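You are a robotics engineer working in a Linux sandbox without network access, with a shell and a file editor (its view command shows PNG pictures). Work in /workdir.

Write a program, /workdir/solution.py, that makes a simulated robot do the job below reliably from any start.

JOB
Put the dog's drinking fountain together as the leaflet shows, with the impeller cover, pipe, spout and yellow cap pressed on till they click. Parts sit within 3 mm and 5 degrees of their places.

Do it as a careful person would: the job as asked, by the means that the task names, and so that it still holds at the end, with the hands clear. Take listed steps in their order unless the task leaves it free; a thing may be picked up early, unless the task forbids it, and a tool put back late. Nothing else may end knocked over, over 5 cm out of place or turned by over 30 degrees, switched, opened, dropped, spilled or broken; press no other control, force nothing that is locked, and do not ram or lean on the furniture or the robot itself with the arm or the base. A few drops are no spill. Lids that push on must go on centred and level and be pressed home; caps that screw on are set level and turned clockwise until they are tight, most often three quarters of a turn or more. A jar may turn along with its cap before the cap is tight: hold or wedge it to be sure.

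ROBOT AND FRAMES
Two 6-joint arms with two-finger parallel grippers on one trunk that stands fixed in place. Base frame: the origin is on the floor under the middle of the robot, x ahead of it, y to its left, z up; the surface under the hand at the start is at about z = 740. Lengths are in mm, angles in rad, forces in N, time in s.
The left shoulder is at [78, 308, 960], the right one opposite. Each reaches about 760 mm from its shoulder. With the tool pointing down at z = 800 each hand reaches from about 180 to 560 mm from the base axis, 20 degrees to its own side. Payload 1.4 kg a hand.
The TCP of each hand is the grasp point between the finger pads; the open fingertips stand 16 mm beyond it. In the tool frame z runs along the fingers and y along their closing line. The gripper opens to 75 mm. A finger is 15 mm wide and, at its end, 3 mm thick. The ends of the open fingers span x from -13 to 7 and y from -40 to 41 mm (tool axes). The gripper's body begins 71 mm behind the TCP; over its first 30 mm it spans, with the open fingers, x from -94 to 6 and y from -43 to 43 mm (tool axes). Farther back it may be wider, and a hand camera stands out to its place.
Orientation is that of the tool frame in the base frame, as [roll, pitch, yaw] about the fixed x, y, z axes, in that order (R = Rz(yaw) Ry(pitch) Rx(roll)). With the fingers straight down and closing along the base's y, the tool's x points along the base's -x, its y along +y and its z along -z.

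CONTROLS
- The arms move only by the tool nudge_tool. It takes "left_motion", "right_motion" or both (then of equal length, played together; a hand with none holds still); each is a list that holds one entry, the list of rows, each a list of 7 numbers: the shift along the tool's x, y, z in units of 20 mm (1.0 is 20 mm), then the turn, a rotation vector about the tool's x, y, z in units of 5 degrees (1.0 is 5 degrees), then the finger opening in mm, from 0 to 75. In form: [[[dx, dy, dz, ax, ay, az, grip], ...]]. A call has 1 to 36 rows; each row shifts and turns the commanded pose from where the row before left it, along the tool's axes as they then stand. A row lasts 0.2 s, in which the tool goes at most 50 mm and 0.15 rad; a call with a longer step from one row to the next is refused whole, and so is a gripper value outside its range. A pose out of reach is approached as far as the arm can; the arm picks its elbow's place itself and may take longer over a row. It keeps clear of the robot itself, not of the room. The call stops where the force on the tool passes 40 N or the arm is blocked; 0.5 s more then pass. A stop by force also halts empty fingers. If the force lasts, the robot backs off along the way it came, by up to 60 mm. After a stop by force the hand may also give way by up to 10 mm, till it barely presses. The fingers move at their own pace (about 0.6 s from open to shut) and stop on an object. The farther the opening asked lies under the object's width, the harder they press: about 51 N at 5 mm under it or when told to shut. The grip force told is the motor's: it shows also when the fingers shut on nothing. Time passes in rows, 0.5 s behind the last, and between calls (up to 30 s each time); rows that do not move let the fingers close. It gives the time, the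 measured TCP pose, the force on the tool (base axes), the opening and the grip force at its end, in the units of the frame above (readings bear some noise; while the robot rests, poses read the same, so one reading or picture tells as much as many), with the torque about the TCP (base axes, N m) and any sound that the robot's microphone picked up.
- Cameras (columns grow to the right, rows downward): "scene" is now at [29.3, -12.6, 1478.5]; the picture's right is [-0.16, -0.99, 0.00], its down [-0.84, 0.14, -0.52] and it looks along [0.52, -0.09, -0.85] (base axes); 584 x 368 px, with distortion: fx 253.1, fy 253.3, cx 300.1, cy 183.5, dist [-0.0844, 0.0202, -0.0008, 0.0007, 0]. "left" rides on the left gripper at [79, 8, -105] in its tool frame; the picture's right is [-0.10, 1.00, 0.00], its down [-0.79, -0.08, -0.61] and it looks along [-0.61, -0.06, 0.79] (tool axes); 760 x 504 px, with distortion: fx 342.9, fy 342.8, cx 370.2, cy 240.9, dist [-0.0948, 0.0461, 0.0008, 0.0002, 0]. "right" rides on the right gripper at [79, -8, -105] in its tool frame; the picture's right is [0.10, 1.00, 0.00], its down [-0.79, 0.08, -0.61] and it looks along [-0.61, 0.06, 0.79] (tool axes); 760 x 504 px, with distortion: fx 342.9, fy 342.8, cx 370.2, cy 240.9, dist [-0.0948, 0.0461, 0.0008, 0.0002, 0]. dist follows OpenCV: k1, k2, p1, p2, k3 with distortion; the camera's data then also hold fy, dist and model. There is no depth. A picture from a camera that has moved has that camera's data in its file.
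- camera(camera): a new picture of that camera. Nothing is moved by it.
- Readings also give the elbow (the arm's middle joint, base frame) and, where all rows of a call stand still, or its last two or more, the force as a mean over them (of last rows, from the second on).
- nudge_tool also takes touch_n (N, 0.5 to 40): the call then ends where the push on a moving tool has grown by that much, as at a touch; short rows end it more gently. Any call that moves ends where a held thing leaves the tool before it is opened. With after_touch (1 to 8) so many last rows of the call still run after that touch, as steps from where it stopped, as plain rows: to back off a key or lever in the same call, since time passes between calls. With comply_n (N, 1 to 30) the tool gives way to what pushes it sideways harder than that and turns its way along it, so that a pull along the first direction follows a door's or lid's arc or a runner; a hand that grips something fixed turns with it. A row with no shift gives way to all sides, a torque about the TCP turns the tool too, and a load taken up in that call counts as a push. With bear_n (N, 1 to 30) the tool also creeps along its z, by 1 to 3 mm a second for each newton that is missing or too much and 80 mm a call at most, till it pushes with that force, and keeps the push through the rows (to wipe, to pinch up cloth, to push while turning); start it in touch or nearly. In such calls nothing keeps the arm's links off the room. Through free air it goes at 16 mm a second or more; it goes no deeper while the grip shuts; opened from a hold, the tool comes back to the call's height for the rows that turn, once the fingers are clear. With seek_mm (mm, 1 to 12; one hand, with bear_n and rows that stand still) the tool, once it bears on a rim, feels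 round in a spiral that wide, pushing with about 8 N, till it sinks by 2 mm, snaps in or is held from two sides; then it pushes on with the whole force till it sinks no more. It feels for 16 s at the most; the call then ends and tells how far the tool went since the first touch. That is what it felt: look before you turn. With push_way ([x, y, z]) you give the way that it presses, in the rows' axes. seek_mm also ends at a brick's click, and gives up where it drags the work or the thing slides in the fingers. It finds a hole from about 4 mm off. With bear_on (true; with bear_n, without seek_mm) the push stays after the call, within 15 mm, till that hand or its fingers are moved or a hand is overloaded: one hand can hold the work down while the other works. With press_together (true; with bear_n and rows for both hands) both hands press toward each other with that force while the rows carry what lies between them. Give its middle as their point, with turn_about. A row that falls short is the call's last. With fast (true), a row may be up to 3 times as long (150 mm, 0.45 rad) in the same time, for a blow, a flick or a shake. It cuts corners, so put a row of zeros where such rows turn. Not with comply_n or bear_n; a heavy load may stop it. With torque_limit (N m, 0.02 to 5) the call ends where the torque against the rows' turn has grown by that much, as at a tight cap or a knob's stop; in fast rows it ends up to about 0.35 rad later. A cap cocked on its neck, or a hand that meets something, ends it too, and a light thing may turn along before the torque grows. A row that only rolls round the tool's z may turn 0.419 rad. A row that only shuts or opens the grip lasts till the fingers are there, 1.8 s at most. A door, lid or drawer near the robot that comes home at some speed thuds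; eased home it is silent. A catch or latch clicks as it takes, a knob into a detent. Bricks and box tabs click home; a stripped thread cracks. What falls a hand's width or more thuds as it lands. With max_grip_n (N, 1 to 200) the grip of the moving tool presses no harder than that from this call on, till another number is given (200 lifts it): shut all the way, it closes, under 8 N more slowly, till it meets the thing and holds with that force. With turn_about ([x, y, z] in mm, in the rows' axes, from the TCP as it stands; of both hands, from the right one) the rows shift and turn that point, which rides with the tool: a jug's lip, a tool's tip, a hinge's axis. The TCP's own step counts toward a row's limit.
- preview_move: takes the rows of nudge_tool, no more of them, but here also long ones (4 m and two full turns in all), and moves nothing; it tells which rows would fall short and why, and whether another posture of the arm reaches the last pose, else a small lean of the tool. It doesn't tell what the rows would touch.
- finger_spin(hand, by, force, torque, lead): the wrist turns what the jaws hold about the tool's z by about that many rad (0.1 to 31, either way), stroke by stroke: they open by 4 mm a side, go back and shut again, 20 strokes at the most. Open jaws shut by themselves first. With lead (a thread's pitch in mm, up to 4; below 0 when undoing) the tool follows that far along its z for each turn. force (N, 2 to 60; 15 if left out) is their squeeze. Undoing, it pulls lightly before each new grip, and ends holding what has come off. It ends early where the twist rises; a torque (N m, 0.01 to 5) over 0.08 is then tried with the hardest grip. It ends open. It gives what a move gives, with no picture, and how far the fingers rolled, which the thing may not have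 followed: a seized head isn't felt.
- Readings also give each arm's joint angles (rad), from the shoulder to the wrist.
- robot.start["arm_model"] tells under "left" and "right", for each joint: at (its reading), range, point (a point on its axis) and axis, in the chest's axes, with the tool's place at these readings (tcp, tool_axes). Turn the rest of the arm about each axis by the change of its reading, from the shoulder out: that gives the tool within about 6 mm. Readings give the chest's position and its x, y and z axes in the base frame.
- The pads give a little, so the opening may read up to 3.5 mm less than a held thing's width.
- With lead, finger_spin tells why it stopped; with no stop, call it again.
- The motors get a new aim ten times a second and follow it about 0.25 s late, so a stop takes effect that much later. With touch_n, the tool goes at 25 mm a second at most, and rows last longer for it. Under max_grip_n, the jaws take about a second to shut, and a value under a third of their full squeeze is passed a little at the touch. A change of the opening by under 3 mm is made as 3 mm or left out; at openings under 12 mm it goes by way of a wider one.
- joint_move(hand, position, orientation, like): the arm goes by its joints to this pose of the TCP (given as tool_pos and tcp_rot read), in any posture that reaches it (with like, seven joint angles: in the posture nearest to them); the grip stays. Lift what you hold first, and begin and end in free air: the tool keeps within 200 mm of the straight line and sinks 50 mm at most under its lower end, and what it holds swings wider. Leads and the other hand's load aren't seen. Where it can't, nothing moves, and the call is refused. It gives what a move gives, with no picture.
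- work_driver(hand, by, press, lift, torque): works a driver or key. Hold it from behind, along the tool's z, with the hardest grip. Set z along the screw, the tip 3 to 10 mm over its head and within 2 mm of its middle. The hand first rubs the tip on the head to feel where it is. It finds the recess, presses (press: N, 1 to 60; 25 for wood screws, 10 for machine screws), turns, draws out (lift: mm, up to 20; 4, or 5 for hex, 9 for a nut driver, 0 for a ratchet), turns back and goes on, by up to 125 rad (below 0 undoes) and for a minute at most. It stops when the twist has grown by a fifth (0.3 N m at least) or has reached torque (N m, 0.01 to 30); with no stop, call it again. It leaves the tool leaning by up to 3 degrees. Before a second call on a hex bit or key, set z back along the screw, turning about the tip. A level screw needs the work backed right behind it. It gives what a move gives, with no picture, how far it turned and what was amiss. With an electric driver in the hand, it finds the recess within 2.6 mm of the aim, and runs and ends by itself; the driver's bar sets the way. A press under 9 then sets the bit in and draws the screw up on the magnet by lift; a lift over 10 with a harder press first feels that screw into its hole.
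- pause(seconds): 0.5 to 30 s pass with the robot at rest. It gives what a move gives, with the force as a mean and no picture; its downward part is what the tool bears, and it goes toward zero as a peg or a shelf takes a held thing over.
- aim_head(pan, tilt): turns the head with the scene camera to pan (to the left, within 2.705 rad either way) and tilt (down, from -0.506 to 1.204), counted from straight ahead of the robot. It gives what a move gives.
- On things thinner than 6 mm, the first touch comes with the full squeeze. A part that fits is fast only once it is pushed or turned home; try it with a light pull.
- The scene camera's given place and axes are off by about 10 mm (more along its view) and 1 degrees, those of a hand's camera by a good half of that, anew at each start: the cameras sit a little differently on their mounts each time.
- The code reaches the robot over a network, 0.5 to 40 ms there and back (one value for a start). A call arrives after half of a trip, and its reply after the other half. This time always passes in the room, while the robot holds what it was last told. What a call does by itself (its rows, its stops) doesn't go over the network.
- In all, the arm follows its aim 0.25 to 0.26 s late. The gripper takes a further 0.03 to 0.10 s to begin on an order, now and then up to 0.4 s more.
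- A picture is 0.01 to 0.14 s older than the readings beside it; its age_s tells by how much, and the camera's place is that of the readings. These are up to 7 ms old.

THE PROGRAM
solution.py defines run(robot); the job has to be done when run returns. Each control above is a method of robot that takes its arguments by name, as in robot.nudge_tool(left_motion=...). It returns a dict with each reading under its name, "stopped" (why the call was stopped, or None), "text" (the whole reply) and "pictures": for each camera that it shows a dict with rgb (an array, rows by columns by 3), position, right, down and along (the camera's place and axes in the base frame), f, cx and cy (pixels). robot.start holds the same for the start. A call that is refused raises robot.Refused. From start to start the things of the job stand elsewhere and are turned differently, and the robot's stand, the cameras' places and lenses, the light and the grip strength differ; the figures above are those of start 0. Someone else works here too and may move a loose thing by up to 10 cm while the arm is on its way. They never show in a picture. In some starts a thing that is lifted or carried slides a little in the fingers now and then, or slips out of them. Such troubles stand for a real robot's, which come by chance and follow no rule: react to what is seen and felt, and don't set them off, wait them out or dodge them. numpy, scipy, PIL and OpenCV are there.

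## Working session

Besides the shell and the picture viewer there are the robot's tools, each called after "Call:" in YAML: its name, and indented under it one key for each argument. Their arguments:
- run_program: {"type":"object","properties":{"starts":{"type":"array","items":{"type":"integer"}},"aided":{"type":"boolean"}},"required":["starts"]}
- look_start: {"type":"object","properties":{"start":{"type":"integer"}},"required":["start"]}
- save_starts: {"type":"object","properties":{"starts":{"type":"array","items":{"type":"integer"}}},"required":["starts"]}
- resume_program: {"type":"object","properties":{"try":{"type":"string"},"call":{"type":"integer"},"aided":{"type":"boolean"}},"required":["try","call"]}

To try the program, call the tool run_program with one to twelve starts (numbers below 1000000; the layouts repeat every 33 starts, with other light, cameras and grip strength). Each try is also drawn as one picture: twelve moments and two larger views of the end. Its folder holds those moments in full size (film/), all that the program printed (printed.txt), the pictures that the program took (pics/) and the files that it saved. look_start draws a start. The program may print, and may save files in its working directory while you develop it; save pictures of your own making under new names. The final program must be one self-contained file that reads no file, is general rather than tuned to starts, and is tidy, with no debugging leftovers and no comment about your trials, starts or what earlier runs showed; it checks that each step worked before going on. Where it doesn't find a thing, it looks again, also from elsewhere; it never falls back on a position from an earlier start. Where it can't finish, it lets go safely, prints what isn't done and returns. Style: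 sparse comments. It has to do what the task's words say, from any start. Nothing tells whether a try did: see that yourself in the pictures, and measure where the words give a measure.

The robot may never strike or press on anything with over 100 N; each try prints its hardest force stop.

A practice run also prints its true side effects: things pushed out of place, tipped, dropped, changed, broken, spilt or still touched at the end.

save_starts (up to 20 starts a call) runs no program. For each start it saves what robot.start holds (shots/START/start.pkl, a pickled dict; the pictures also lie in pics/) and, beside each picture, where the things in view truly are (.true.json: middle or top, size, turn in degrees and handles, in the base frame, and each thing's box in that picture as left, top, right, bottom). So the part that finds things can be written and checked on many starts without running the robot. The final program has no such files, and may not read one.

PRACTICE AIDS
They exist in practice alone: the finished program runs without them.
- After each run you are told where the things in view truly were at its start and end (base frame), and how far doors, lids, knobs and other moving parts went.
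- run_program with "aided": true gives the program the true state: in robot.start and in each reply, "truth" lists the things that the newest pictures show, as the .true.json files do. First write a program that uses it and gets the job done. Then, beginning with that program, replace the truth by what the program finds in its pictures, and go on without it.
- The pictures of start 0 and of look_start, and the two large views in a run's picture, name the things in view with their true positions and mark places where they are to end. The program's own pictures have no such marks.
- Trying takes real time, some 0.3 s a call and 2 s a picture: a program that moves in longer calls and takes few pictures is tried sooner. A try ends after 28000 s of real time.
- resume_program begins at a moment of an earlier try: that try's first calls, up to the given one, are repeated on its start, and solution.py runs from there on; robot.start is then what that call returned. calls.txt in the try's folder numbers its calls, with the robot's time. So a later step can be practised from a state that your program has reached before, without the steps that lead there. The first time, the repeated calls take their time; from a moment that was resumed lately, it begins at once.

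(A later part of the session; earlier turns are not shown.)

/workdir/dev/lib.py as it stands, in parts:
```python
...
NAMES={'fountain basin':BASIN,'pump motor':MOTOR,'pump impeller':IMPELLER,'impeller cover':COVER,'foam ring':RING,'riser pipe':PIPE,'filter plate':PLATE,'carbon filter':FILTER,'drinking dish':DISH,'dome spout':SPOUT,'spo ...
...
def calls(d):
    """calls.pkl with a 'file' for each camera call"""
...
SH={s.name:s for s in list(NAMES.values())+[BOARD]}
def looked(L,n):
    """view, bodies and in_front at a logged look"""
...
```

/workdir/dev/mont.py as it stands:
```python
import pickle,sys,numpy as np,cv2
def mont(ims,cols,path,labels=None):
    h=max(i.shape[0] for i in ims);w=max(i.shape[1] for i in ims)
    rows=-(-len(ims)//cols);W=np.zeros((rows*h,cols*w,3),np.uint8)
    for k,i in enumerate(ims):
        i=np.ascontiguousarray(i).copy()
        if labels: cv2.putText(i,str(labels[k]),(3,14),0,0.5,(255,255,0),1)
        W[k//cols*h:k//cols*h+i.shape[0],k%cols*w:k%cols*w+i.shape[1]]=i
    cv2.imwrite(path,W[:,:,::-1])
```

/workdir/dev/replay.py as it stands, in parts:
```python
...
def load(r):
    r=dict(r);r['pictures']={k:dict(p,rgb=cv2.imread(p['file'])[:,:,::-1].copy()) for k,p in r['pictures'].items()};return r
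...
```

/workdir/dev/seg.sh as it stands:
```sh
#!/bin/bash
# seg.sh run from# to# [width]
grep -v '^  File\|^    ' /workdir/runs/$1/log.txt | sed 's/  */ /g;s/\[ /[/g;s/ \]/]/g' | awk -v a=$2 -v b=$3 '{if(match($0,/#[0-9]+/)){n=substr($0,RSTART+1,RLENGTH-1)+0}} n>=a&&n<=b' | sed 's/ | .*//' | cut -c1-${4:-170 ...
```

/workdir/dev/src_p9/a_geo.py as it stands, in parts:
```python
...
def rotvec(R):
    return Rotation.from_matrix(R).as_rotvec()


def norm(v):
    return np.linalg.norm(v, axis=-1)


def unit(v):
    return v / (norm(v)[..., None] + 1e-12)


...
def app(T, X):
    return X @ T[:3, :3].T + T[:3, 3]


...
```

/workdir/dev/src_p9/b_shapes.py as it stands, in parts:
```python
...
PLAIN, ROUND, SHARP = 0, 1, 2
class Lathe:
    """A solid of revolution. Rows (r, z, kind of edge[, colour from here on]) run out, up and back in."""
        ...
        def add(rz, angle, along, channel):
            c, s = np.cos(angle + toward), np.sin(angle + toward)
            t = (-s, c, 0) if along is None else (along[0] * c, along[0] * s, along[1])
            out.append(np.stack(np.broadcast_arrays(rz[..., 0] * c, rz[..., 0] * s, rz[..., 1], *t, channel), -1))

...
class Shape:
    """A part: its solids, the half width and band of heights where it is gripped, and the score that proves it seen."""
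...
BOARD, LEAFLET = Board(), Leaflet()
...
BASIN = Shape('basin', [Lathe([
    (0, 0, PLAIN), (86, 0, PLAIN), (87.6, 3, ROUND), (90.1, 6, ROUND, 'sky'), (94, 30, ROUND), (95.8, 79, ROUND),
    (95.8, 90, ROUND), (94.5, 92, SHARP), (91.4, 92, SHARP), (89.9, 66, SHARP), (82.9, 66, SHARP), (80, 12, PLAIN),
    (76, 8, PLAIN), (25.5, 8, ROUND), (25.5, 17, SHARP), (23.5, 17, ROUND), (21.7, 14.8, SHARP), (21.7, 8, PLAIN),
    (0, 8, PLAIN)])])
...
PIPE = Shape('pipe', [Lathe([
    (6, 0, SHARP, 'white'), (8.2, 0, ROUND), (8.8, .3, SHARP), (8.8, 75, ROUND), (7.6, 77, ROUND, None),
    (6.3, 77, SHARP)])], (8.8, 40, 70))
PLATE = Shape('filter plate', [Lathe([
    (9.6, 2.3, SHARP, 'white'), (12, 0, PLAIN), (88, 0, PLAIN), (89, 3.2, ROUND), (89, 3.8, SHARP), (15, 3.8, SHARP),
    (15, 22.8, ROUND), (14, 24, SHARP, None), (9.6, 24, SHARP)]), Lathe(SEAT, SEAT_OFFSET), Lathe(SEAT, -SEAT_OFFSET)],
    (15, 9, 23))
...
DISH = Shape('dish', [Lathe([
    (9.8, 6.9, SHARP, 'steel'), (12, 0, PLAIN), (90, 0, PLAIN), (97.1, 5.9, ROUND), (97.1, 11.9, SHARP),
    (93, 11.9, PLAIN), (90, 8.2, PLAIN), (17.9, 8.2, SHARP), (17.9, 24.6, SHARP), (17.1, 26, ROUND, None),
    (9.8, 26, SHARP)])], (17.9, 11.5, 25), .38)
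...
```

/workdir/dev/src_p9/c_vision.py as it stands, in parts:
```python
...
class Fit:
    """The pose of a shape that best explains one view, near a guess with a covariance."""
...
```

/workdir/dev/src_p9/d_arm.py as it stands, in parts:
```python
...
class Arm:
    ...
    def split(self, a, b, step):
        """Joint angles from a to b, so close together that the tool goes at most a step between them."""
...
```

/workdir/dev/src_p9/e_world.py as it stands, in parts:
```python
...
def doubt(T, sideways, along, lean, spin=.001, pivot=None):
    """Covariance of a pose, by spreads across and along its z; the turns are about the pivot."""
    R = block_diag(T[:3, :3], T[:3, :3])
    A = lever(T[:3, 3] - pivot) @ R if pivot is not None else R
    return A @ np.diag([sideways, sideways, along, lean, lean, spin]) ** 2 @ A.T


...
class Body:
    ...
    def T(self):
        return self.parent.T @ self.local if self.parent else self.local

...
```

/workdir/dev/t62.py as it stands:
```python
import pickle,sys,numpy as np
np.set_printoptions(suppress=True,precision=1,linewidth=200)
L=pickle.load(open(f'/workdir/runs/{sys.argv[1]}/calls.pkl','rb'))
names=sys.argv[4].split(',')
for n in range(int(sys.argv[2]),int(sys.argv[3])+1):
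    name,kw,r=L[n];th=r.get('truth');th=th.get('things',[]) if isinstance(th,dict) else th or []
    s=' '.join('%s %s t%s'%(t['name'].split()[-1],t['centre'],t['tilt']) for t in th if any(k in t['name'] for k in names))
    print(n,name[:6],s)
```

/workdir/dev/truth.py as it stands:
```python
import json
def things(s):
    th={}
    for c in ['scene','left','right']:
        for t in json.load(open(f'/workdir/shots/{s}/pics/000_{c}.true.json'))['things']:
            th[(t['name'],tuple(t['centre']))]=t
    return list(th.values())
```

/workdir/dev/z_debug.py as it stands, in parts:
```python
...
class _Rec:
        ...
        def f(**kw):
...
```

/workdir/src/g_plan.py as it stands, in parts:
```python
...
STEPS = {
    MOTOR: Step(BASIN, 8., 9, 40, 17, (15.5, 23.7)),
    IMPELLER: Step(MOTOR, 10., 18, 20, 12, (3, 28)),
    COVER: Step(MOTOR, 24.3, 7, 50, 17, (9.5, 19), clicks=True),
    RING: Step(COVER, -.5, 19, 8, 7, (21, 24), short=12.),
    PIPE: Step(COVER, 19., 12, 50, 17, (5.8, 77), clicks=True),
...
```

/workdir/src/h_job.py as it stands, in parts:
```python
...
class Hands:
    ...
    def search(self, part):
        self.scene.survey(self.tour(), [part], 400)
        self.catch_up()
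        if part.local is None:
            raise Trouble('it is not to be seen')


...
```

View /workdir/out/a.png

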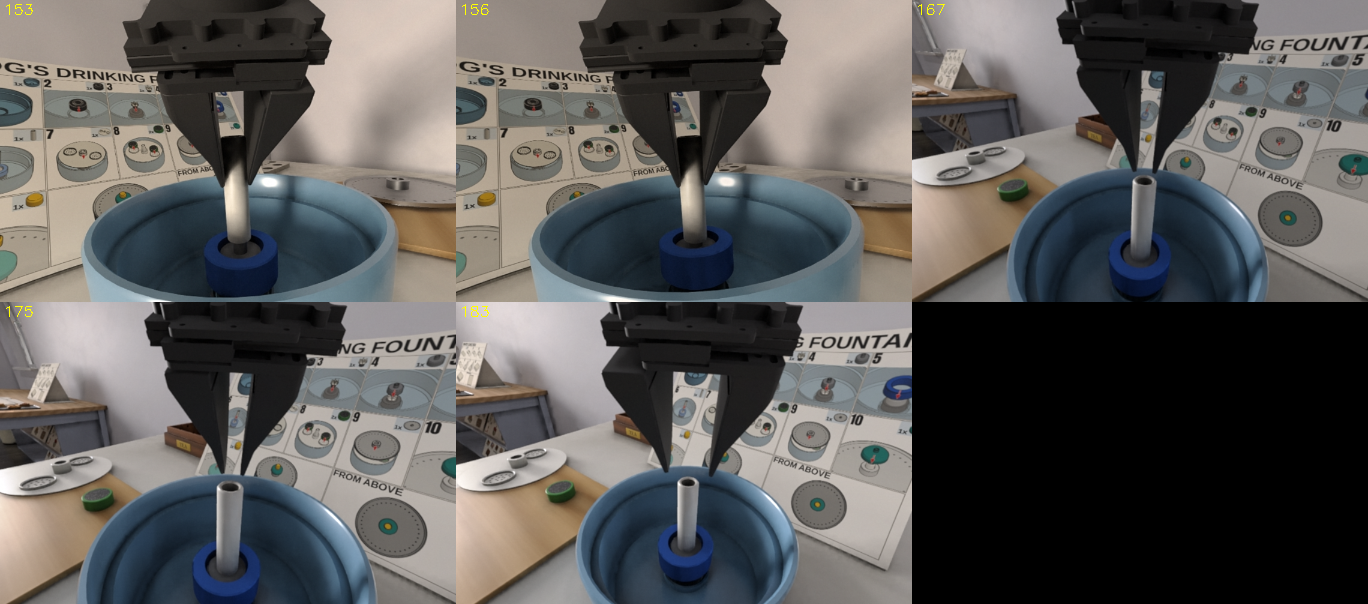

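```bash
cd /workdir; cat > dev/t65.py <<'E'
import glob,re,sys,numpy as np,collections
first=collections.defaultdict(list)
for d in sorted(sum((glob.glob(f'/workdir/runs/{p}*') for p in sys.argv[1:]),[])):
    part=None;ev=[]
    def flush():
        if part in('impeller cover','pipe','spout','yellow cap'):
            s=' '.join(ev)
            if 'TAMP' in s or s.count('rel')>1 or '*' not in s:print(d[-12:],part[-5:],s)
            else:first[part].append(re.findall(r'(\S+) \*',s)[0])
    for l in open(d+'/log.txt'):
        w=l.split()
        if not w:continue
        if w[0]=='==':flush();part=' '.join(w[1:-2]);ev=[]
        elif w[0]=='TAMP':ev.append('TAMP')
        elif w[0]=='release':ev.append('rel')
        elif w[0]=='slid':ev.append('s')
        elif w[0]=='push':ev.append('%.0f'%float(re.search(r'F\[(.*?)\]',l).group(1).split()[2]))
        elif w[0]=='TROUBLE':ev.append('!')
        elif w[0].startswith('#') and ('snap' in l or 'click' in l):ev.append('*')
    flush()
for k,v in first.items():print(k,len(v),' '.join(sorted(v,key=lambda x:(len(x),x))))
E
python3 dev/t65.py 020 021 023 024 025 030
```

```text
020_start100 cover s 8 13 16 rel TAMP s 8 11 16 20 25 TAMP s 6 10 16 20 25
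020_start100 spout s 7 12 rel TAMP s 8 13 * 16
020_start104 cover s rel s 8 * 11 rel
020_start106 cover s 5 10 rel TAMP s 7 9 * 13
020_start113 pipe s s s s s s s rel s * 8 rel
020_start114 spout s 8 12 s rel s 7 13 * 16 rel
s/020_start2 spout s 6 11 16 rel TAMP s 8 10 * 16
021_start132 w cap s 6 12 rel TAMP s 8 10 * 17
021_start135 cover s 7 12 16 rel TAMP s 7 11 * 17
021_start145 cover s 7 11 rel TAMP s 8 12 * 14
021_start147 cover s 7 12 15 rel TAMP s 6 * 10
021_start148 pipe s 9 9 14 rel TAMP s 6 8 * 16
021_start153 cover s 8 12 17 rel TAMP s 6 10 * 16
021_start153 w cap s s 6 12 rel TAMP s 5 * 11
021_start155 cover s 8 12 rel TAMP s 6 12 * 16
021_start155 w cap s 7 10 rel TAMP s 6 9 * 13
023_start160 cover s 7 11 18 rel TAMP s 6 * 11
023_start162 cover s 8 12 rel TAMP s 6 10 * 14
023_start162 pipe s 7 12 s 8 13 rel TAMP s 8 13 * 18
023_start173 w cap s rel s rel s rel s 5 11 * 16 rel
023_start174 pipe s 8 12 17 rel TAMP s 5 11 16 * 20
023_start175 pipe s s s s s s s rel s 12 18 s 10 17 s 12 16 s 13 18 s 12 17 s 14 7 * rel
023_start188 spout s 6 11 14 rel TAMP s 8 12 * 14
024_start173 pipe s 7 11 rel TAMP s 7 12 16 * 20
024_start173 w cap s rel s rel s 7 15 s 6 12 * 16 rel
024_start184 spout s 5 10 14 rel TAMP s 4 10 * 14
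024_start184 w cap s rel s rel s 7 * 8 relTraceback (most recent call last):
  File "/workdir/dev/t65.py", line 13, in <module>
    if w[0]=='==':flush();part=' '.join(w[1:-2]);ev=[]
                  ~~~~~^^
  File "/workdir/dev/t65.py", line 9, in flush
    else:first[part].append(re.findall(r'(\S+) \*',s)[0])
                            ~~~~~~~~~~~~~~~~~~~~~~~~~^^^
IndexError: list index out of range
```

```bash
cd /workdir; sed -i "s/else:first\[part\].append(re.findall(r'(\\\\S+) \\\\\*',s)\[0\])/else:first[part].append((re.findall(r'\\\\* (\\\\S+)',s)+['?'])[0])/" dev/t65.py; python3 dev/t65.py 024_start184 024_start187 024_start188 024_start19 025 030; grep -n "heard\|^==\| OK" runs/020_start100/log.txt | sed 's/  */ /g' | cut -c1-150 | sed -n 4,24p
```

```text
024_start184 spout s 5 10 14 rel TAMP s 4 10 * 14
024_start184 w cap s rel s rel s 7 * 8 rel
024_start193 pipe s 5 11 16 rel TAMP s 8 13 * 15
024_start195 cover s 7 12 s 13 16 s 7 13 rel TAMP s 7 10 * 14
024_start195 pipe s 4 9 rel TAMP s 8 11 * 14
024_start197 cover s 6 12 15 rel TAMP s 6 11 * 16
025_start198 w cap s 6 10 rel TAMP s 4 12 * 17
025_start199 spout s 6 11 rel TAMP s 4 8 * 16
025_start199 w cap s 3 rel TAMP s 5 12 * 14
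025_start202 cover s 8 11 rel TAMP s 6 11 * 16
025_start203 cover s 8 9 17 rel TAMP s 6 11 * 14
025_start203 w cap s 5 12 rel TAMP s 4 8 * 14
025_start204 pipe s 12 15 19 s 12 15 19 s s s 11 13 ! s s rel s 8 12 * 17 rel
025_start205 cover s 7 9 rel TAMP s 6 * 10
025_start211 cover s 7 12 rel TAMP s 7 11 * 16
030_start113 pipe s s s s s s s rel s * 7 rel
030_start113 w cap s 5 11 rel TAMP s 9 12 * 17
030_start175 pipe s 10 14 19 s s s s s s rel s 10 18 s 10 15 s 13 18 s 11 16 s 12 16 s 14 17 s rel s 9 14 * 19 rel
030_start182 cover s 9 14 18 rel TAMP s 7 * 13
030_start182 spout s 6 10 16 rel TAMP s 6 10 * 16
030_start205 spout s s 4 rel TAMP s 6 9 13 * 18
030_start205 w cap s 7 8 rel TAMP s 6 10 * 15
030_start212 pipe s rel TAMP s 8 8 17 19 ! TAMP !
030_start212 spout s 5 s 7 s 5 s s 6 s 8 s rel s 6 rel TAMP s 7 12 16 22 25 TAMP s 7 10 15 s rel TAMP s 6 10 16 22 TAMP s 4 12 18 20 ! ! s 8 s 4 s 8 s 5 s 7 s 5 rel s 5 s 7 s 7 s 4 s 6 s 6 rel !
030_start213 spout s 9 14 16 rel TAMP s 6 14 * 16
030_start216 cover s 6 11 16 rel TAMP s 5 10 * 14
030_start222 pipe s 9 18 19 s 10 14 22 s 6 9 15 rel TAMP s 6 12 15 * 18
impeller cover 23 11 11 11 12 12 12 12 12 12 12 13 13 14 14 15 15 16 16 16 16 17 17 18
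pipe 24 ! 6 7 8 8 8 8 s 14 14 15 16 17 17 17 17 17 17 17 17 18 18 18 18
spout 24 14 15 15 15 16 16 16 16 16 17 17 17 17 17 17 17 17 17 18 18 18 18 19 19
yellow cap 23 8 9 9 10 11 13 14 14 14 14 15 15 15 16 16 16 16 16 17 17 17 18 rel
51: OK #87 t111 impeller [516.1 -86.7 775.1] t0.7 s0.49 true[ 0.9 0.7 -3.1] t0 [-0.7 -0.3 2.3] 60/29 TRUE r1 z-0 t0
52:== impeller cover #87 t111
98: OK #149 t184 cover [520.3 -91.6 789.5] t6.1 s0.47 true[-1.3 2.6 0.5] t7 [ 2.3 -2. 1.1] 55/42 TRUE r4 z2 t7
99:== foam ring #149 t184
122: OK #183 t216 ring [517.3 -87.1 784.7] t0.0 s0.86 true[-0.3 1.1 -0.7] t0 [-0.6 0.1 -0.4] 88/97 TRUE r1 z0 t0
123:== pipe #183 t216
140: #208 {'heard': 'snap, snap'}
146: OK #213 t247 pipe [516.3 -86.1 830.7] t0.3 s0.68 true[-0.3 0.1 -0.7] t0 [-1.7 1.2 0.5] 74/69 TRUE r1 z0 t0
147:== filter plate #213 t247
179: OK #261 t285 plate [517.6 -86.8 818.7] t0.0 s0.64 true[-0.6 -0.2 -0.7] t0 [0.1 0.1 0.7] 66/97 TRUE r1 z0 t0
180:== carbon filter #261 t285
201: OK #288 t310 filter [524.8 -35.6 819.8] t0.6 s0.64 true[ 0.2 0.6 -0.8] t0 [-0.3 0. 0.5] 67/92 TRUE r1 z0 t0
202:== carbon filter #288 t310
222: OK #314 t341 filter [ 511.6 -138.6 819.5] t0.2 s0.54 true[-1.6 0.6 -0.5] t0 [1.3 0.5 0.2] 59/85 TRUE r1 z0 t0
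223:== dish #314 t341
261: OK #366 t388 dish [516.4 -88. 840.5] t0.4 s0.72 true[ 0.6 1. -1.5] t0 [-0.9 -0.9 1.5] 73/99 TRUE r0 z0 t0
262:== spout #366 t388
290: #407 {'heard': 'snap'}
294: OK #410 t431 spout [515.9 -86.1 871.9] t1.0 s0.78 true[ 1.1 0.1 -1.9] t0 [-1.1 0.4 1.5] 80/97 TRUE r1 z0 t0
295:== yellow cap #410 t431
312: #437 {'heard': 'snap'}
```

```bash
cd /workdir; grep -h -o "'heard': '[^']*'" runs/02[0-5]*/log.txt runs/030*/log.txt | sort | uniq -c; cat > dev/t66.py <<'E'
from lib import *
np.set_printoptions(precision=1)
for d in sorted(glob.glob(f'/workdir/runs/{sys.argv[1]}*')):
    L=pickle.load(open(d+'/calls.pkl','rb'))
    for sh in (PLATE,DISH):
        rows=[]
        for n,(name,kw,r) in enumerate(L):
            st=r.get('_state')
            if not st:continue
            B={}
            for b in st['bodies']:B.setdefault(b[0],b)
            th=r['truth'];th=th['things'] if isinstance(th,dict) else th
            tr={NAMES.get(t['name']):np.array(t['centre']) for t in th}
            b=B.get(sh.name);T0=B['basin'][1]
            if BASIN not in tr or b is None:continue
            eb=(tr[BASIN]-app(T0,BASIN.middle))[:2]
            off=b[1][:3,3]-T0[:3,3]-[0,0,STEPS[sh].height]
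            if b[3]=='loose' and norm(st['tool'][:2,3]-T0[:2,3])<15 and st['tool'][2,3]>860:pre=(n,eb,st['tool'][:3,3],st['tool'][:3,:3],st['hand'])
            if b[3]=='held' and norm(off[:2])<6 and STEPS[sh].stroke<off[2]<STEPS[sh].stroke+6 and sh in tr:
                e=(tr[sh]-app(b[1],sh.middle))[:2]
                print(d[-3:],sh.name[-5:],st['hand'][0],pre[0],n,'pre',pre[1],'hover',eb,'part',e,'rel',e-eb,'rel pre',e-pre[1],'turn %.0f'%np.degrees(norm(rotvec(pre[3].T@st['tool'][:3,:3]))));break
E
python3 dev/t66.py 030
```

```text
    265 'heard': 'snap'
      1 'heard': 'snap, snap'
      2 'heard': 'thud'
113 plate l 254 271 pre [0.9 1.8] hover [1.2 1.8] part [-0.6  0.9] rel [-1.7 -0.9] rel pre [-1.5 -0.9] turn 4
113 dish r 378 395 pre [-1.1  1.8] hover [-1.2  1.8] part [-0.   3.1] rel [1.2 1.3] rel pre [1.1 1.2] turn 6
132 plate l 196 211 pre [0.3 0.4] hover [0.3 0.4] part [-1.1 -0.9] rel [-1.3 -1.4] rel pre [-1.4 -1.3] turn 7
132 dish r 322 341 pre [0.6 1.5] hover [0.6 1.6] part [0.7 0.6] rel [ 0.1 -1. ] rel pre [ 0.1 -1. ] turn 1
163 plate l 199 216 pre [0.4 0.8] hover [0.4 0.8] part [-1.   0.3] rel [-1.4 -0.5] rel pre [-1.4 -0.5] turn 8
163 dish r 301 318 pre [1.4 3.3] hover [1.2 3.3] part [1.2 2.8] rel [ 0.  -0.5] rel pre [-0.2 -0.5] turn 1
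175 plate l 349 366 pre [ 0.3 -0.5] hover [ 0.7 -0.1] part [ 1.7 -0.7] rel [ 1.1 -0.6] rel pre [ 1.4 -0.2] turn 3
175 dish r 456 471 pre [-4.4 -1.5] hover [-3.9 -0.9] part [ 1. -1.] rel [ 4.8 -0.1] rel pre [5.4 0.5] turn 12
182 plate l 215 234 pre [3.1 0.9] hover [3.1 0.9] part [ 0.5 -0.2] rel [-2.6 -1.1] rel pre [-2.6 -1.1] turn 4
182 dish r 313 328 pre [1.3 1.3] hover [1.2 1.3] part [0.5 0.7] rel [-0.7 -0.6] rel pre [-0.7 -0.6] turn 4
205 plate l 171 188 pre [-1.1  1.4] hover [-1.1  1.4] part [-2.3  0.1] rel [-1.2 -1.4] rel pre [-1.2 -1.3] turn 5
205 dish r 278 303 pre [-0.3  1.3] hover [-0.3  1.1] part [-0.7  0.1] rel [-0.5 -1. ] rel pre [-0.4 -1.3] turn 14
212 plate l 190 203 pre [-0.9  1.5] hover [-0.9  1.5] part [-1.1  1.4] rel [-0.2 -0. ] rel pre [-0.2 -0. ] turn 10
212 dish r 413 433 pre [-2.4 -1.5] hover [-2.4 -1. ] part [-0.8  1.9] rel [1.6 2.9] rel pre [1.6 3.4] turn 8
213 plate r 234 254 pre [ 0.  -0.1] hover [-0.  -0.1] part [0.6 0.6] rel [0.6 0.7] rel pre [0.6 0.7] turn 4
213 dish r 335 354 pre [ 0.7 -0.6] hover [ 0.7 -0.7] part [-0.4  1.2] rel [-1.1  1.9] rel pre [-1.1  1.8] turn 3
216 plate l 205 224 pre [0.1 0.8] hover [0.1 0.8] part [-0.6 -0.7] rel [-0.8 -1.5] rel pre [-0.8 -1.5] turn 10
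216 dish r 303 323 pre [0.5 1.2] hover [0.5 1.2] part [0.4 0.2] rel [-0.1 -1. ] rel pre [-0.1 -1. ] turn 9
219 plate l 209 224 pre [-1.4  1.2] hover [-1.4  1.3] part [-1.4 -0.2] rel [ 0.  -1.5] rel pre [ 0.  -1.5] turn 0
219 dish r 353 372 pre [0.1 3.2] hover [0.1 3.2] part [-0.9  2.2] rel [-0.9 -1. ] rel pre [-0.9 -1.1] turn 5
222 plate l 211 228 pre [0.4 0.2] hover [0.4 0.2] part [1.3 1.2] rel [0.9 0.9] rel pre [0.9 0.9] turn 10
222 dish r 311 333 pre [-1.   0.5] hover [-0.9  0.5] part [-2.   0.3] rel [-1.  -0.2] rel pre [-1.  -0.2] turn 0
225 plate l 178 197 pre [1.1 0.4] hover [1.1 0.4] part [ 0.2 -0.6] rel [-0.9 -1. ] rel pre [-0.9 -1. ] turn 5
225 dish r 274 291 pre [0.4 0.2] hover [0.4 0.2] part [-0.5  1.1] rel [-0.9  0.9] rel pre [-0.9  0.9] turn 9
```

```bash
cd /workdir; cat > dev/t67.py <<'E'
import glob,pickle,sys,re,numpy as np
for d in sorted(sum((glob.glob(f'/workdir/runs/{p}*') for p in sys.argv[1:]),[])):
    try:L=pickle.load(open(d+'/calls.pkl','rb'))
    except Exception:continue
    stages=[(int(re.search(r'#(\d+)',l).group(1)),l.split()[-3]) for l in open(d+'/log.txt') if l.startswith('==')]
    last={};out=[]
    for n,(name,kw,r) in enumerate(L):
        th=r.get('truth') or [];th=th['things'] if isinstance(th,dict) else th
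        for t in th:
            if 'basin' in t['name']:
                c=np.array(t['centre'])
                if 'b' in last and np.linalg.norm(c-last['b'])>2.5:out.append((n,([s for k,s in stages if k<=n] or ['-'])[-1],(c-last['b']).tolist()))
                last['b']=c
    if out:print(d[-12:],out)
E
python3 dev/t67.py 01[5-9] 02[0-5] 030
cat > dev/t68.py <<'E'
import glob,re,sys,collections
R=collections.defaultdict(list)
for d in sorted(sum((glob.glob(f'/workdir/runs/{p}*') for p in sys.argv[2:]),[])):
    part=None;cur=None
    for l in open(d+'/log.txt'):
        w=l.split()
        if not w:continue
        if w[0]=='==':part=' '.join(w[1:-2])
        if part!=sys.argv[1]:continue
        if w[0]=='plan' and 'lean' in w:plan=(w[1][0],int(w[5]),w[6]=='seat')
        if w[0]=='took':cur=[plan,0,d[-3:]]
        if w[0]=='slid' and cur and 'off[' in l:cur[1]+=1
        if w[0]=='release' and cur:
            if cur[0][2]:R[cur[0][:2]].append(cur[1])
            cur=None
for k in sorted(R):print(k,R[k])
E
python3 dev/t68.py pipe 020 021 023 024 025 030
```

```text
/016_start22 [(338, 'ring', [-21.0, 46.0, 0.0]), (339, 'ring', [1.0, 7.0, 0.0]), (340, 'ring', [34.0, 11.0, 0.0]), (341, 'ring', [28.0, 4.0, 0.0]), (343, 'ring', [72.0, 2.0, 0.0]), (344, 'ring', [154.0, 45.0, 1.0])]
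/018_start17 [(269, 'dish', [-2.0, 2.0, 0.0])]
020_start103 [(302, 'dish', [0.0, 4.0, 0.0])]
020_start110 [(375, 'dish', [3.0, 0.0, 0.0])]
020_start114 [(469, 'dish', [0.0, 4.0, 0.0]), (470, 'dish', [1.0, -5.0, 0.0])]
021_start132 [(333, 'dish', [0.0, 4.0, 0.0])]
021_start135 [(328, 'dish', [1.0, 3.0, 0.0])]
021_start148 [(346, 'dish', [-3.0, 1.0, 0.0]), (349, 'dish', [7.0, 0.0, 0.0])]
023_start163 [(58, 'motor', [-3.0, -2.0, 0.0])]
023_start164 [(326, 'dish', [0.0, -3.0, 0.0])]
023_start174 [(331, 'dish', [1.0, 9.0, 0.0])]
025_start210 [(302, 'dish', [2.0, -2.0, 0.0])]
030_start163 [(58, 'motor', [-5.0, -4.0, 0.0]), (60, 'motor', [-3.0, -1.0, 0.0])]
('l', 0) [1, 1, 1]
('l', 7) [1, 1, 1, 2, 1]
('l', 14) [1, 1, 1, 1, 1, 1]
('l', 21) [2, 2, 3, 2, 1, 1, 1, 1, 1, 1, 1, 1, 2, 1, 3]
('l', 28) [2, 1, 1, 2, 1, 1, 1, 1, 1, 1, 1, 1, 1]
('l', 35) [1, 1, 1, 1, 1, 1, 1, 1, 1, 6, 1, 1]
('l', 42) [6, 1, 6, 3, 6, 4, 6, 1]
('r', 0) [1, 1]
('r', 14) [6, 6]
('r', 28) [2, 1, 2, 1]
('r', 35) [1]
('r', 49) [2, 1, 2]
```

```bash
cd /workdir; bash dev/seg.sh 030_start163 22 66 150; python3 dev/t62.py 030_start163 40 62 basin,motor | grep camera
```

```text
 look #23 t53 w53.9 motor [463.8 201.4 762.7] t2.3 s0.47 true[1.2 0.6 0.3] t0
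 settle motor [463.8 201.4 762.7] t2.3 s0.47 true[1.2 0.6 0.3] t0
 plan left cost 1.0 lean 14 seat
 look #25 t55 w53.9 motor [463.6 201.4 762.8] t2.1 s0.45 true[1.4 0.6 0.2] t0
 look #27 t56 w53.9 motor [463.6 201.5 762.9] t1.9 s0.40 true[1.4 0.5 0.1] t0
 took #28 t58 w40.9
 look #30 t59 w40.9 motor [462.4 199.1 783.4] t1.2 s0.48 true[1.6 0.9 -0.4] t0
 look #32 t61 w40.9 motor [441.6 -23.7 872.8] t0.7 s0.44 true[1.4 1.7 -0.8] t1 seat[-25.1 16.3 110.8] relerr[0. -0.2 -0.8]
 look #34 t63 w40.9 motor [468.7 -38.8 784.3] t0.4 s0.44 MISS1 true[1.3 1.8 -0.3] t2 seat[2.2 1. 22.2] relerr[-0. 0. -0.2]
 recapture motor [468.7 -38.8 784.3] t0.4 s0.44 MISS2 true[1.3 1.8 -0.3] t2
 look #36 t65 w40.9 motor [465.9 -38. 774.] t0.4 s0.44 MISS3 true[1.1 2. -1.] t1 seat[-0.8 1.8 12.] relerr[-0.3 0.2 -1.]
 recapture motor [465.9 -38. 774.] t0.4 s0.44 MISS4 true[1.1 2. -1.] t1
 look #38 t67 w40.9 motor [468.3 -39.9 776.8] t0.2 s0.44 MISS5 true[1.7 1.9 0.2] t2 seat[1.8 -0.1 14.7] relerr[0.3 0.1 0.3]
 recapture motor [468.3 -39.9 776.8] t0.2 s0.44 MISS6 true[1.7 1.9 0.2] t2
 look #40 t69 w40.9 motor [467.2 -39.2 774.2] t0.1 s0.44 MISS7 true[1.8 2.2 -0.2] t1 seat[0.6 0.6 12.2] relerr[0.4 0.3 -0.2]
 recapture motor [467.2 -39.2 774.2] t0.1 s0.44 MISS8 true[1.8 2.2 -0.2] t1
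 slid #41 t72 F[-5. 4.3 1.7] w40.9 off[0.2 -0.2 3.9] tilt0.2 miss [0.1 -0.2 5.4]
 push [-0. -0. -7.] #42 t73 F[1.7 -2. 7.8] w40.9 off[-0.4 0.2 2.3] tilt0.2
 push [-0. -0. -12.] #43 t74 F[3.3 -2.4 11.2] w40.9 off[-0.2 1.7 -1.8] tilt0.5
 push [-0. -0. -17.] #44 t75 F[-1.6 0.2 16.4] w40.9 off[-0.2 2.3 -3.5] tilt0.5
 relax #45 t76 F[5.7 -4.9 0.] w40.9 off[0.1 -0.6 0.1] tilt0.4
 BASIN basin [466.6 -40.5 786.1] t0.0 s0.44 true[1.4 2.5 -0.1] t0
 look #46 t76 w40.9 motor [466.6 -40.5 761.9] t0.3 s0.44 MISS10 true[1.4 2.5 0.1] t0 seat[0. 0.1 -0.2] relerr[0. 0. 0.2]
 recapture motor [466.6 -40.5 761.9] t0.3 s0.44 MISS11 true[1.4 2.5 0.1] t0
 release #46 t76
 look #49 t81 w50.0 motor [466.7 -40.3 761.9] t0.3 s0.44 MISS1 true[1.3 2.3 0.1] t0 seat[0. 0.1 -0.2] relerr[0. 0. 0.2]
 recapture motor [466.7 -40.3 761.9] t0.3 s0.44 MISS1 true[1.3 2.3 0.1] t0
 plan right cost 0.4 lean 14 seat
 look #52 t90 w53.2 motor [467.1 -39.7 761.3] t0.3 s0.48 true[0.9 1.7 0.7] t0
 settle motor [467.1 -39.7 761.3] t0.3 s0.48 true[0.9 1.7 0.7] t0
 plan right cost 0.5 lean 14 seat
 look #54 t92 w53.2 motor [466.8 -39.8 762.1] t0.7 s0.39 true[1.2 1.8 -0.1] t0
 look #56 t93 w53.2 motor [466.7 -39.9 762.4] t0.6 s0.32 true[1.3 1.9 -0.4] t0
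 took #57 t95 w40.6
 look #59 t96 w40.6 motor [461.2 -42.2 764.1] t1.6 s0.35 true[1.8 0.2 -1.1] t1 seat[-0.9 -1.1 2.] relerr[0.7 0.9 -1.]
 look #61 t97 w40.6 motor [462.2 -41.9 877.] t0.5 s0.50 true[0.8 0.9 0.] t0 seat[1.6 1. 114.9] relerr[1.3 0.9 0.1]
 look #63 t99 w40.6 motor [461.2 -40.1 792.3] t0.7 s0.40 true[-0.2 0.1 -0.3] t1 seat[1. 3.1 30.2] relerr[0.1 0.1 -0.2]
 look #65 t100 w40.6 motor [460.8 -41.6 782.] t0.3 s0.37 true[0.2 0.6 -1.] t1 seat[0.5 1.6 19.9] relerr[0.6 0.4 -0.9]
40 camera basin [468.0, -38.0, 786.0] t0 motor [469.0, -37.0, 774.0] t1
46 camera basin [468.0, -38.0, 786.0] t0 motor [468.0, -38.0, 762.0] t0
49 camera basin [468.0, -38.0, 786.0] t0 motor [468.0, -38.0, 762.0] t0
52 camera basin [468.0, -38.0, 786.0] t0 motor [468.0, -38.0, 762.0] t0
54 camera basin [468.0, -38.0, 786.0] t0 motor [468.0, -38.0, 762.0] t0
56 camera basin [468.0, -38.0, 786.0] t0 motor [468.0, -38.0, 762.0] t0
59 camera basin [463.0, -42.0, 786.0] t0 motor [463.0, -42.0, 763.0] t1
61 camera basin [460.0, -43.0, 786.0] t0 motor [463.0, -41.0, 877.0] t0
```

```bash
cd /workdir; f(){ awk '/^== pipe/{p=1} /^== filter plate/{p=0} p' runs/$1/log.txt | sed 's/  */ /g;s/\[ /[/g;s/ \]/]/g' | awk '/^ look/{last=$0;next} /slid/{print last; print;next} /plan|park|release|TROUB/{print}' | sed 's/pipe \[[^]]*\]//;s/F\[[^]]*\]//' | cut -c1-175; }; f 030_start175 | head -50; f 030_start113 | head -14
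```

```text
 plan left cost 2.1 lean 42 seat
 plan left cost 2.0 lean 42 seat
 look #155 t175 w16.6  t0.1 s0.79 true[2.1 -2.3 -0.6] t2 seat[0.6 0. 15.1] relerr[1.4 -1.1 -1.1] | bas50 boa74 cov56 rin69 pip79 dis54
 slid #156 t176  w16.6 off[5.2 -2.9 12.8] tilt1.6 miss [4. -1.8 14.1]
 look #169 t187 w16.6  t0.3 s0.77 true[2.2 -3.1 -1.3] t2 seat[-0.7 0.2 13.4] relerr[1.6 -2. -1.4] | bas52 boa76 cov54 rin72 pip77 dis56 spo39
 slid #170 t189  w16.6 off[6.6 -6.4 9.8] tilt2.2 miss [5.1 -4.9 11.]
 look #178 t193 w16.6  t0.2 s0.77 true[1. -3.3 -0.5] t2 seat[0.1 0.2 14.9] relerr[1. -3.1 -0.9] | bas50 boa70 cov59 rin71 pip77 dis57
 slid #179 t194  w16.6 off[6. -6.6 12.8] tilt2.2 miss [4.6 -5.1 14.]
 look #187 t198 w16.6  t0.1 s0.77 true[2.6 -1.2 -0.2] t2 seat[-0.1 0.1 14.7] relerr[1.1 -2.2 -0.7] | bas52 boa75 cov60 rin73 pip77 dis55
 slid #188 t200  w16.6 off[6.2 -5.6 12.4] tilt1.7 miss [5. -4.4 13.7]
 look #198 t204 w16.6  t0.1 s0.78 true[2.7 -1.4 -0.4] t2 seat[-0.1 -0.5 15.7] relerr[1.2 -1.5 -0.7] | bas49 boa73 cov54 rin78 pip78 dis57
 slid #199 t206  w16.6 off[6.6 -6.5 11.9] tilt2.3 miss [5. -5. 13.1]
 look #211 t212 w16.6  t0.2 s0.77 true[1.8 -2.8 -1.] t2 seat[-0.3 -0.3 14.4] relerr[1.2 -1.8 -1.4] | bas49 boa64 cov57 rin66 pip77 dis55
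 slid #212 t213  w16.6 off[5.4 -5.3 12.2] tilt1.9 miss [4.2 -3.9 13.5]
 park #214 t214
 look #217 t219 w16.6  t0.5 s0.82 true[3. -3.5 -0.9] t2 | bas61 boa87 boa55 pip82 dis44 spo61 cap46
 slid #218 t220  miss [0.8 -1.5 3.]
 release #219 t221
 plan right cost 0.6 lean 14 seat
 plan right cost 0.7 lean 14 seat
 look #243 t245 w16.1  t0.4 s0.68 true[3.8 0.1 -2.7] t1 seat[-0. -0.1 15.1] relerr[3.2 1.1 -3.1] | bas65 boa63 cov55 rin84 pip68 pla64 -fil
 slid #244 t246  w16.1 off[0.3 -1.3 15.] tilt0.5 miss [-0.2 -1.3 16.5]
 look #254 t252 w16.1  t0.4 s0.70 true[4.2 0.5 -4.1] t1 seat[0.4 0.3 15.5] relerr[3.7 1.8 -4.5] | bas64 boa62 cov55 rin81 pip70 pla64 -fil
 slid #255 t254  w16.1 off[-0.3 0.4 15.3] tilt0.6 miss [-0.9 0.3 16.8]
 look #269 t262 w16.1  t0.3 s0.66 true[3.9 1.2 -4.6] t1 seat[0.4 1.5 15.9] relerr[2.8 2.6 -4.9] | bas61 boa52 cov53 rin81 pip66 pla63 fil55
 slid #270 t263  w16.1 off[0.2 2.1 16.3] tilt0.9 miss [-0.6 1.7 17.8]
 look #280 t270 w16.1  t0.4 s0.69 true[4.4 0.6 -4.3] t1 seat[-0.4 0.1 15.6] relerr[3.4 2.2 -4.6] | bas66 boa63 cov54 rin81 pip69 pla65
 slid #281 t271  w16.1 off[-0.8 0.3 15.8] tilt0.6 miss [-1.4 -0. 17.3]
 look #291 t277 w16.1  t0.2 s0.71 true[4.5 0.8 -4.] t2 seat[0.5 -0.5 17.3] relerr[3.5 2.4 -4.3] | bas65 boa67 cov54 rin81 pip71 pla63
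 slid #292 t278  w16.1 off[0.1 0.1 16.] tilt0.9 miss [-0.8 -0. 17.5]
 look #302 t284 w16.1  t0.3 s0.71 true[5.1 0.8 -4.6] t2 seat[0.1 -0.5 16.] relerr[4.1 1.5 -5.] | bas67 boa74 cov55 rin85 pip71 pla61
 slid #303 t285  w16.1 off[-0.6 -1.1 15.3] tilt0.5 miss [-1.1 -1.1 16.8]
 park #307 t288
 look #310 t293 w16.1  t0.5 s0.68 true[5.1 1.5 -4.6] t1 | bas72 boa65 boa78!17 pip68 pla65 spo75 cap80
 slid #311 t294  miss [1.8 -0.3 6.5]
 release #312 t295
 plan right cost 0.8 lean 0 seat
 plan right cost 0.9 lean 0 seat
 look #335 t316 w16.1  t0.3 s0.67 true[-0.1 1.5 -3.7] t1 seat[0.8 -0.4 14.1] relerr[-1.6 1.4 -4.1] | bas58 cov40 rin81 pip67 pla59
 slid #336 t317  w16.1 off[1.4 -1.9 5.1] tilt0.2 miss [1.3 -1.7 6.6]
 release #341 t322
 plan left cost 2.0 lean 42 seat
 plan left cost 2.0 lean 42 seat
 look #157 t188 w16.6  t0.1 s0.81 true[0. -0.2 -0.6] t1 seat[0.3 -0.8 17.9] relerr[1.6 -0.3 -0.9] | bas61 cov59 rin88 pip81 dis68
 slid #158 t189  w16.6 off[8.5 -7.8 11.4] tilt2.7 miss [6.5 -6.2 12.5]
 look #170 t195 w16.6  t0.2 s0.79 true[-1.3 -0.8 -0.9] t2 seat[-0.4 -1.4 14.3] relerr[1.3 -0.7 -1.3] | bas63!22 cov67 rin88 pip79 dis66
 slid #171 t196  w16.6 off[8.3 -9. 14.] tilt2.8 miss [6.2 -7.3 15.1]
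 look #179 t200 w16.6  t0.1 s0.78 true[-0.1 0.7 0.3] t2 seat[-0.3 -0.3 17.2] relerr[-0.7 -0.6 -0.2] | bas62 cov64 rin85 pip78 dis68 spo74
 slid #180 t202  w16.6 off[5.3 -3.9 13.4] tilt1.6 miss [4. -3. 14.7]
 look #190 t207 w16.6  t0.1 s0.77 true[0.4 -0.4 -1.] t3 seat[-0.5 -0.4 17.3] relerr[1.5 -0.6 -1.3] | bas64!25 cov58 rin86 pip77 dis65 spo55
 slid #191 t208  w16.4 off[7.1 -6.6 12.2] tilt2.2 miss [5.4 -5.3 13.4]
 look #199 t212 w16.4  t0.1 s0.81 true[0.1 0.1 -0.5] t3 seat[-0.2 0. 14.8] relerr[1.2 -0.1 -0.8] | bas61 cov68 rin89 pip81 dis60
 slid #200 t214  w16.4 off[5.4 -3.7 12.8] tilt1.8 miss [4. -2.7 14.]
 look #212 t220 w16.4  t0.1 s0.79 true[0.4 0.9 -1.2] t3 seat[0.4 -0.4 14.5] relerr[0.6 -0.6 -1.5] | bas62 cov64 rin86 pip79 dis58
 slid #213 t221  w16.4 off[10.7 -7.6 15.9] tilt3.2 miss [8.2 -5.8 16.9]
```

```bash
cd /workdir; cat > dev/t69.py <<'E'
from lib import *
import re,collections
np.set_printoptions(precision=1)
def vec(k,l):
    m=re.search(k+r'\[(.*?)\]',l);return np.array(m.group(1).split(),float) if m else None
R=collections.defaultdict(list)
for d in sorted(sum((glob.glob(f'/workdir/runs/{p}*') for p in sys.argv[1:]),[])):
    if '212' in d:continue
    L=pickle.load(open(d+'/calls.pkl','rb'));looks=[];cur=None
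    for l in open(d+'/log.txt'):
        w=l.split()
        if not w:continue
        if w[0]=='==':part=' '.join(w[1:-2])
        if w[0]=='took':cur=None;looks=[]
        if w[0]=='look' and 'relerr' in l:looks.append(l)
        if w[0]=='slid' and 'off[' in l and looks:
            if cur is None:
                n=int(looks[-1].split()[1][1:]);st=L[n][2]['_state'];b=[b for b in st['bodies'] if b[3]=='held'][0]
                a=unit((b[1][:3,3]-st['cam'][:3,3])[:2]);A=np.array([a,[-a[1],a[0]]])
                rel=np.mean([vec('relerr',x) for x in looks[-3:]],0)
                cur=[*(A@rel[:2]),rel[2],0,d[-3:]];R[part].append(cur)
            cur[3]+=1
for k,r in R.items():
    if k in('filter plate','dish'):r=[x[:3]+[1]+x[4:] for x in r]
    x=np.array([v[:4] for v in r]);print(k,len(x),'mean',x[:,:3].mean(0),'sd',x[:,:3].std(0),'tries',np.bincount(x[:,3].astype(int))[1:])
    print('   ',' '.join('%s:%.1f,%.1f,%.1f(%d)'%(v[4],*v[:4]) for v in r if v[3]>2))
E
python3 dev/t69.py 020 021 023 024 025 030
```

```text
motor 69 mean [-0.1  0.1 -0. ] sd [0.5 0.3 0.4] tries [69]
    
impeller 69 mean [ 0.  -0.  -0.3] sd [0.8 0.3 0.7] tries [66  1  1  0  0  1]
    114:1.3,0.1,-1.0(6) 200:0.5,0.7,-0.7(3)
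impeller cover 67 mean [0.4 0.  0. ] sd [0.6 0.4 0.4] tries [62  4  1]
    195:0.8,0.3,0.2(3)
foam ring 85 mean [-0.1 -0.1 -0.7] sd [0.6 0.4 1.1] tries [83  1  1]
    150:-0.5,-0.1,-1.3(3)
pipe 73 mean [ 1.  -0.1 -1.4] sd [0.9 0.4 0.8] tries [51 11  3  1  0  7]
    113:2.0,-0.1,-1.0(6) 156:1.0,-0.4,-1.6(3) 175:1.9,-0.3,-1.1(6) 175:3.1,-0.1,-3.1(6) 198:0.6,-0.9,-0.5(3) 204:-1.0,0.5,-0.6(6) 113:1.5,0.4,-1.1(6) 132:-0.1,0.2,-0.9(4) 175:1.7,0.4,-1.1(6) 175:3.3,-0.4,-3.1(6) 222:1.6,-0.1,-1.7(3)
filter plate 72 mean [-0.1 -0.6 -1.3] sd [0.7 0.8 0.8] tries [72]
    
carbon filter 132 mean [-0.4  0.  -0. ] sd [0.6 0.4 0.4] tries [132]
    
dish 66 mean [-0.2  0.2 -0.3] sd [1.1 1.  0.9] tries [66]
    
spout 67 mean [ 0.5 -0.  -1.2] sd [0.7 0.6 1. ] tries [63  3  0  1]
    175:0.8,0.8,-3.1(4)
yellow cap 66 mean [0.1 0.2 0.9] sd [0.6 0.4 0.6] tries [63  3]
    
```

```bash
cd /workdir; cat dev/replay.py | cut -c1-220; sed -n 1,60p src/b_shapes.py | grep -n "reach\|radius" ; sed -n 60,125p src/b_shapes.py
```

```text
# replay.py run [src]: runs the run's own solution.py (or the current one) on the logged replies
import sys,os;sys.path.insert(0,'/workdir/dev')
import lib;from lib import *
d='runs/'+sys.argv[1];L=calls(d);os.environ['DEVLOG']='/workdir/out/replay.txt'
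ns={};exec(compile(open('/workdir/solution.py' if 'src' in sys.argv else d+'/solution.py').read(),'solution.py','exec'),ns)
def load(r):
    r=dict(r);r['pictures']={k:dict(p,rgb=cv2.imread(p['file'])[:,:,::-1].copy()) for k,p in r['pictures'].items()};return r
class R:
    class Refused(Exception):pass
    def __init__(s):s.start=load(L[0][2]);s.k=0
    def __getattr__(s,name):
        def f(**kw):
            s.k+=1
            if s.k>=len(L) or L[s.k][0]!=name: raise SystemExit('diverged at %d'%s.k)
            return load(L[s.k][2])
        return f
try: ns['run'](R())
except SystemExit as e: print(e)
if 'save' in sys.argv:
    for a,b in zip(L,ns['_LOG']):
        if '_state' in b[2]:a[2]['_state']=b[2]['_state']
    pickle.dump(L,open(d+'/calls.pkl','wb'))
            if self.edge[i]:
                angle = circle(rz[0], step)
                below, above = facing(i - 1, angle), facing(i, angle)
                add(rz, angle[(below != above) & self.convex[i] | below & above & (self.edge[i] == SHARP)], None, -1)
            n = int(self.length[i] / step + .5)
            if n and self.edge[i] and self.edge[(i + 1) % len(self.a)] and abs(limit[i]) < self.normal[i, 0] * rho:
                side = np.arccos(limit[i] / (self.normal[i, 0] * rho))
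                for angle in (side, -side):
                    add(rz + (np.arange(n)[:, None] + .5) / n * self.d[i], angle, unit(self.d[i]), -1)
            if self.paint[i] and self.length[i] > .6 * step:
                gap = max(step, self.a[:, 0].max() / 4)
                n = int(self.length[i] / gap) + 1
                for f in (np.arange(n) + .5) / n:
                    angle = circle(rz[0] + f * self.d[i, 0], gap)
                    add(rz + f * self.d[i], angle[facing(i, angle, .25 * norm(eye))], None, self.paint[i])
        out = np.vstack(out)
        out[:, :3] += self.at
        return out

    def hides(self, eye, X, slack):
        """Whether the solid stands between the eye and each point."""
        e, D = eye - self.at, X - eye
        A, B, C = (D[:, :2] ** 2).sum(1)[:, None], (D[:, :2] @ e[:2])[:, None], e[:2] @ e[:2]
        nr, nz = self.normal.T
        k, dz = nr * self.a[:, 0] + nz * (self.a[:, 1] - e[2]), D[:, 2:]
        a, b = nr ** 2 * A - (nz * dz) ** 2, nr ** 2 * B + k * nz * dz
        flat = abs(nr) < 1e-6
        disc = np.where(flat, 0, b * b - a * (nr ** 2 * C - k ** 2))
        hidden = np.zeros(len(X), bool)
        with np.errstate(all='ignore'):
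            for t in ((-b + np.sqrt(disc)) / a, (-b - np.sqrt(disc)) / a):
                r, z = np.sqrt(A * t * t + 2 * B * t + C) - self.a[:, 0], e[2] + t * dz - self.a[:, 1]
                along = nr * z - nz * r
                hidden |= ((t > 0) & (t < 1 - slack / norm(D)[:, None]) & (along >= 0) & (along <= self.length)
                           & (abs(nr * r + nz * z) < 1e-3) & (flat | (disc > 1e-7 * b * b))).any(1)
        return hidden

    def distance(self, X):
        """From points to the solid; below zero inside it."""
        X = X - self.at
        p = np.c_[np.hypot(X[:, 0], X[:, 1]), X[:, 2]][:, None] - self.a
        f = np.clip((p * self.d).sum(2) / self.length ** 2, 0, 1)
        gap = norm(p - f[..., None] * self.d)[:, self.a[:, 0] * 2 + self.d[:, 0] > 0].min(1)
        crosses = ((p[..., 1] < 0) != (p[..., 1] < self.d[:, 1])) & ((p * self.normal).sum(2) * self.d[:, 1] < 0)
        return np.where(crosses.sum(1) % 2, -gap, gap)


class Shape:
    """A part: its solids, the half width and band of heights where it is gripped, and the score that proves it seen."""

    def __init__(self, name, lathes, grip=None, sure=.42, soft=False, lying=90 * DEG):
        self.name, self.lathes = name, lathes
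        self.radius, self.height = lathes[0].a.max(0)
        self.middle = UP * self.height / 2
        self.reach = np.hypot(self.radius, self.height / 2)
        self.grip, self.soft, self.lying = grip, soft, lying
        self.sure, self.likely = sure, max(sure - .12, .3)

    def features(self, eye, step):
        F = np.vstack([lathe.features(eye, step) for lathe in self.lathes])
        return F[~self.hides(eye, F[:, :3], .4)]

    def hides(self, eye, X, slack):
        return np.any([lathe.hides(eye, X, slack) for lathe in self.lathes], 0)

    def distance(self, X):
```

```bash
cd /workdir; cat > dev/t70.py <<'E'
from lib import *
import collections
R=collections.defaultdict(list);H=collections.defaultdict(list)
for d in sorted(sum((glob.glob(f'/workdir/runs/{p}*') for p in sys.argv[1:]),[])):
    L=pickle.load(open(d+'/calls.pkl','rb'));held=set()
    for n,k,r in L:
        if '_state' in r:
            st=r['_state']
            for b in st['bodies']:
                if b[3]=='held' and b[0] not in held:held.add(b[0]);H[b[0]].append(b[2])
    for b in st['bodies']:R[b[0]].append(b[2])
for k,r in R.items():print(k,'prior %.1f'%(1000*(.002+.1/SH[k].reach)),'end %.1f +- %.1f'%(1000*np.mean(r),1000*np.std(r)),'at pick %.1f +- %.1f'%(1000*np.mean(H[k] or [0]),1000*np.std(H[k] or [0])))
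E
python3 dev/t70.py 021 023 024 025 030
```

```text
basin prior 2.9 end -1.5 +- 1.1 at pick 0.0 +- 0.0
board prior 2.5 end 2.7 +- 2.3 at pick 0.0 +- 0.0
motor prior 6.0 end 5.3 +- 2.6 at pick 5.7 +- 2.5
impeller prior 7.5 end -7.3 +- 4.0 at pick -3.5 +- 4.1
impeller cover prior 6.4 end -5.4 +- 1.6 at pick -6.1 +- 1.9
foam ring prior 5.3 end -1.4 +- 1.7 at pick 0.2 +- 2.0
pipe prior 4.5 end -0.8 +- 2.5 at pick 0.7 +- 3.6
filter plate prior 3.1 end -1.6 +- 1.1 at pick -1.2 +- 1.0
carbon filter prior 6.4 end -2.6 +- 2.8 at pick -1.9 +- 2.5
dish prior 3.0 end 5.2 +- 2.5 at pick 3.8 +- 2.3
spout prior 5.4 end 1.1 +- 2.5 at pick 2.8 +- 2.6
yellow cap prior 9.4 end 0.6 +- 4.0 at pick 1.2 +- 4.1
```

```bash
cd /workdir; cat > dev/t71.py <<'E'
from lib import *
import collections
out=collections.defaultdict(list)
def pipe(r):return Shape('pipe',[Lathe([(6,0,SHARP,'white'),(r-.6,0,ROUND),(r,.3,SHARP),(r,75,ROUND),(r-1.2,77,ROUND,None),(6.3,77,SHARP)])],(r,40,70))
S={r:pipe(r) for r in (8.8,8.9,9.,9.1)}
for d in sorted(sum((glob.glob(f'/workdir/runs/{p}*') for p in sys.argv[1:]),[])):
    if '212' in d:continue
    L=calls(d);k=0
    for n,(name,kw,r) in enumerate(L):
        st=r.get('_state')
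        if not st:continue
        B={b[0]:b for b in st['bodies']};b=B['pipe'];T0=B['basin'][1]
        off=b[1][:3,3]-T0[:3,3]-[0,0,51.3]
        if b[3]!='held' or norm(off[:2])>5 or off[2]>30:continue
        k+=1
        if k>2:break
        v,bs,front=looked(L,n);p=[x for x in bs if x.shape is PIPE][0]
        th=r['truth'];th=th['things'] if isinstance(th,dict) else th;tr={NAMES.get(t['name']):np.array(t['centre']) for t in th}
        if BASIN not in tr:continue
        want=tr[PIPE]-tr[BASIN]+app(T0,BASIN.middle);ray=unit(want-v.T[:3,3])
        for rr,s in S.items():
            f=Fit(v,s,p.T,doubt(p.T,3,3,.04),[o for o in bs if o is not p and o.shape is not BOARD],front)
            out[rr].append([(want-app(f.T,s.middle))@ray,f.score,(want-app(p.T,s.middle))@ray])
for r,x in out.items():print(r,len(x),np.mean(x,0),np.std(x,0))
E
OMP_NUM_THREADS=1 python3 dev/t71.py 023 024 025 030
```

```text
8.8 94 [1.45 0.69 1.08] [1.53 0.06 0.87]
8.9 94 [0.69 0.67 1.08] [1.33 0.06 0.87]
9.0 94 [-0.14  0.64  1.08] [1.11 0.06 0.87]
9.1 94 [-1.08  0.61  1.08] [1.05 0.07 0.87]
```

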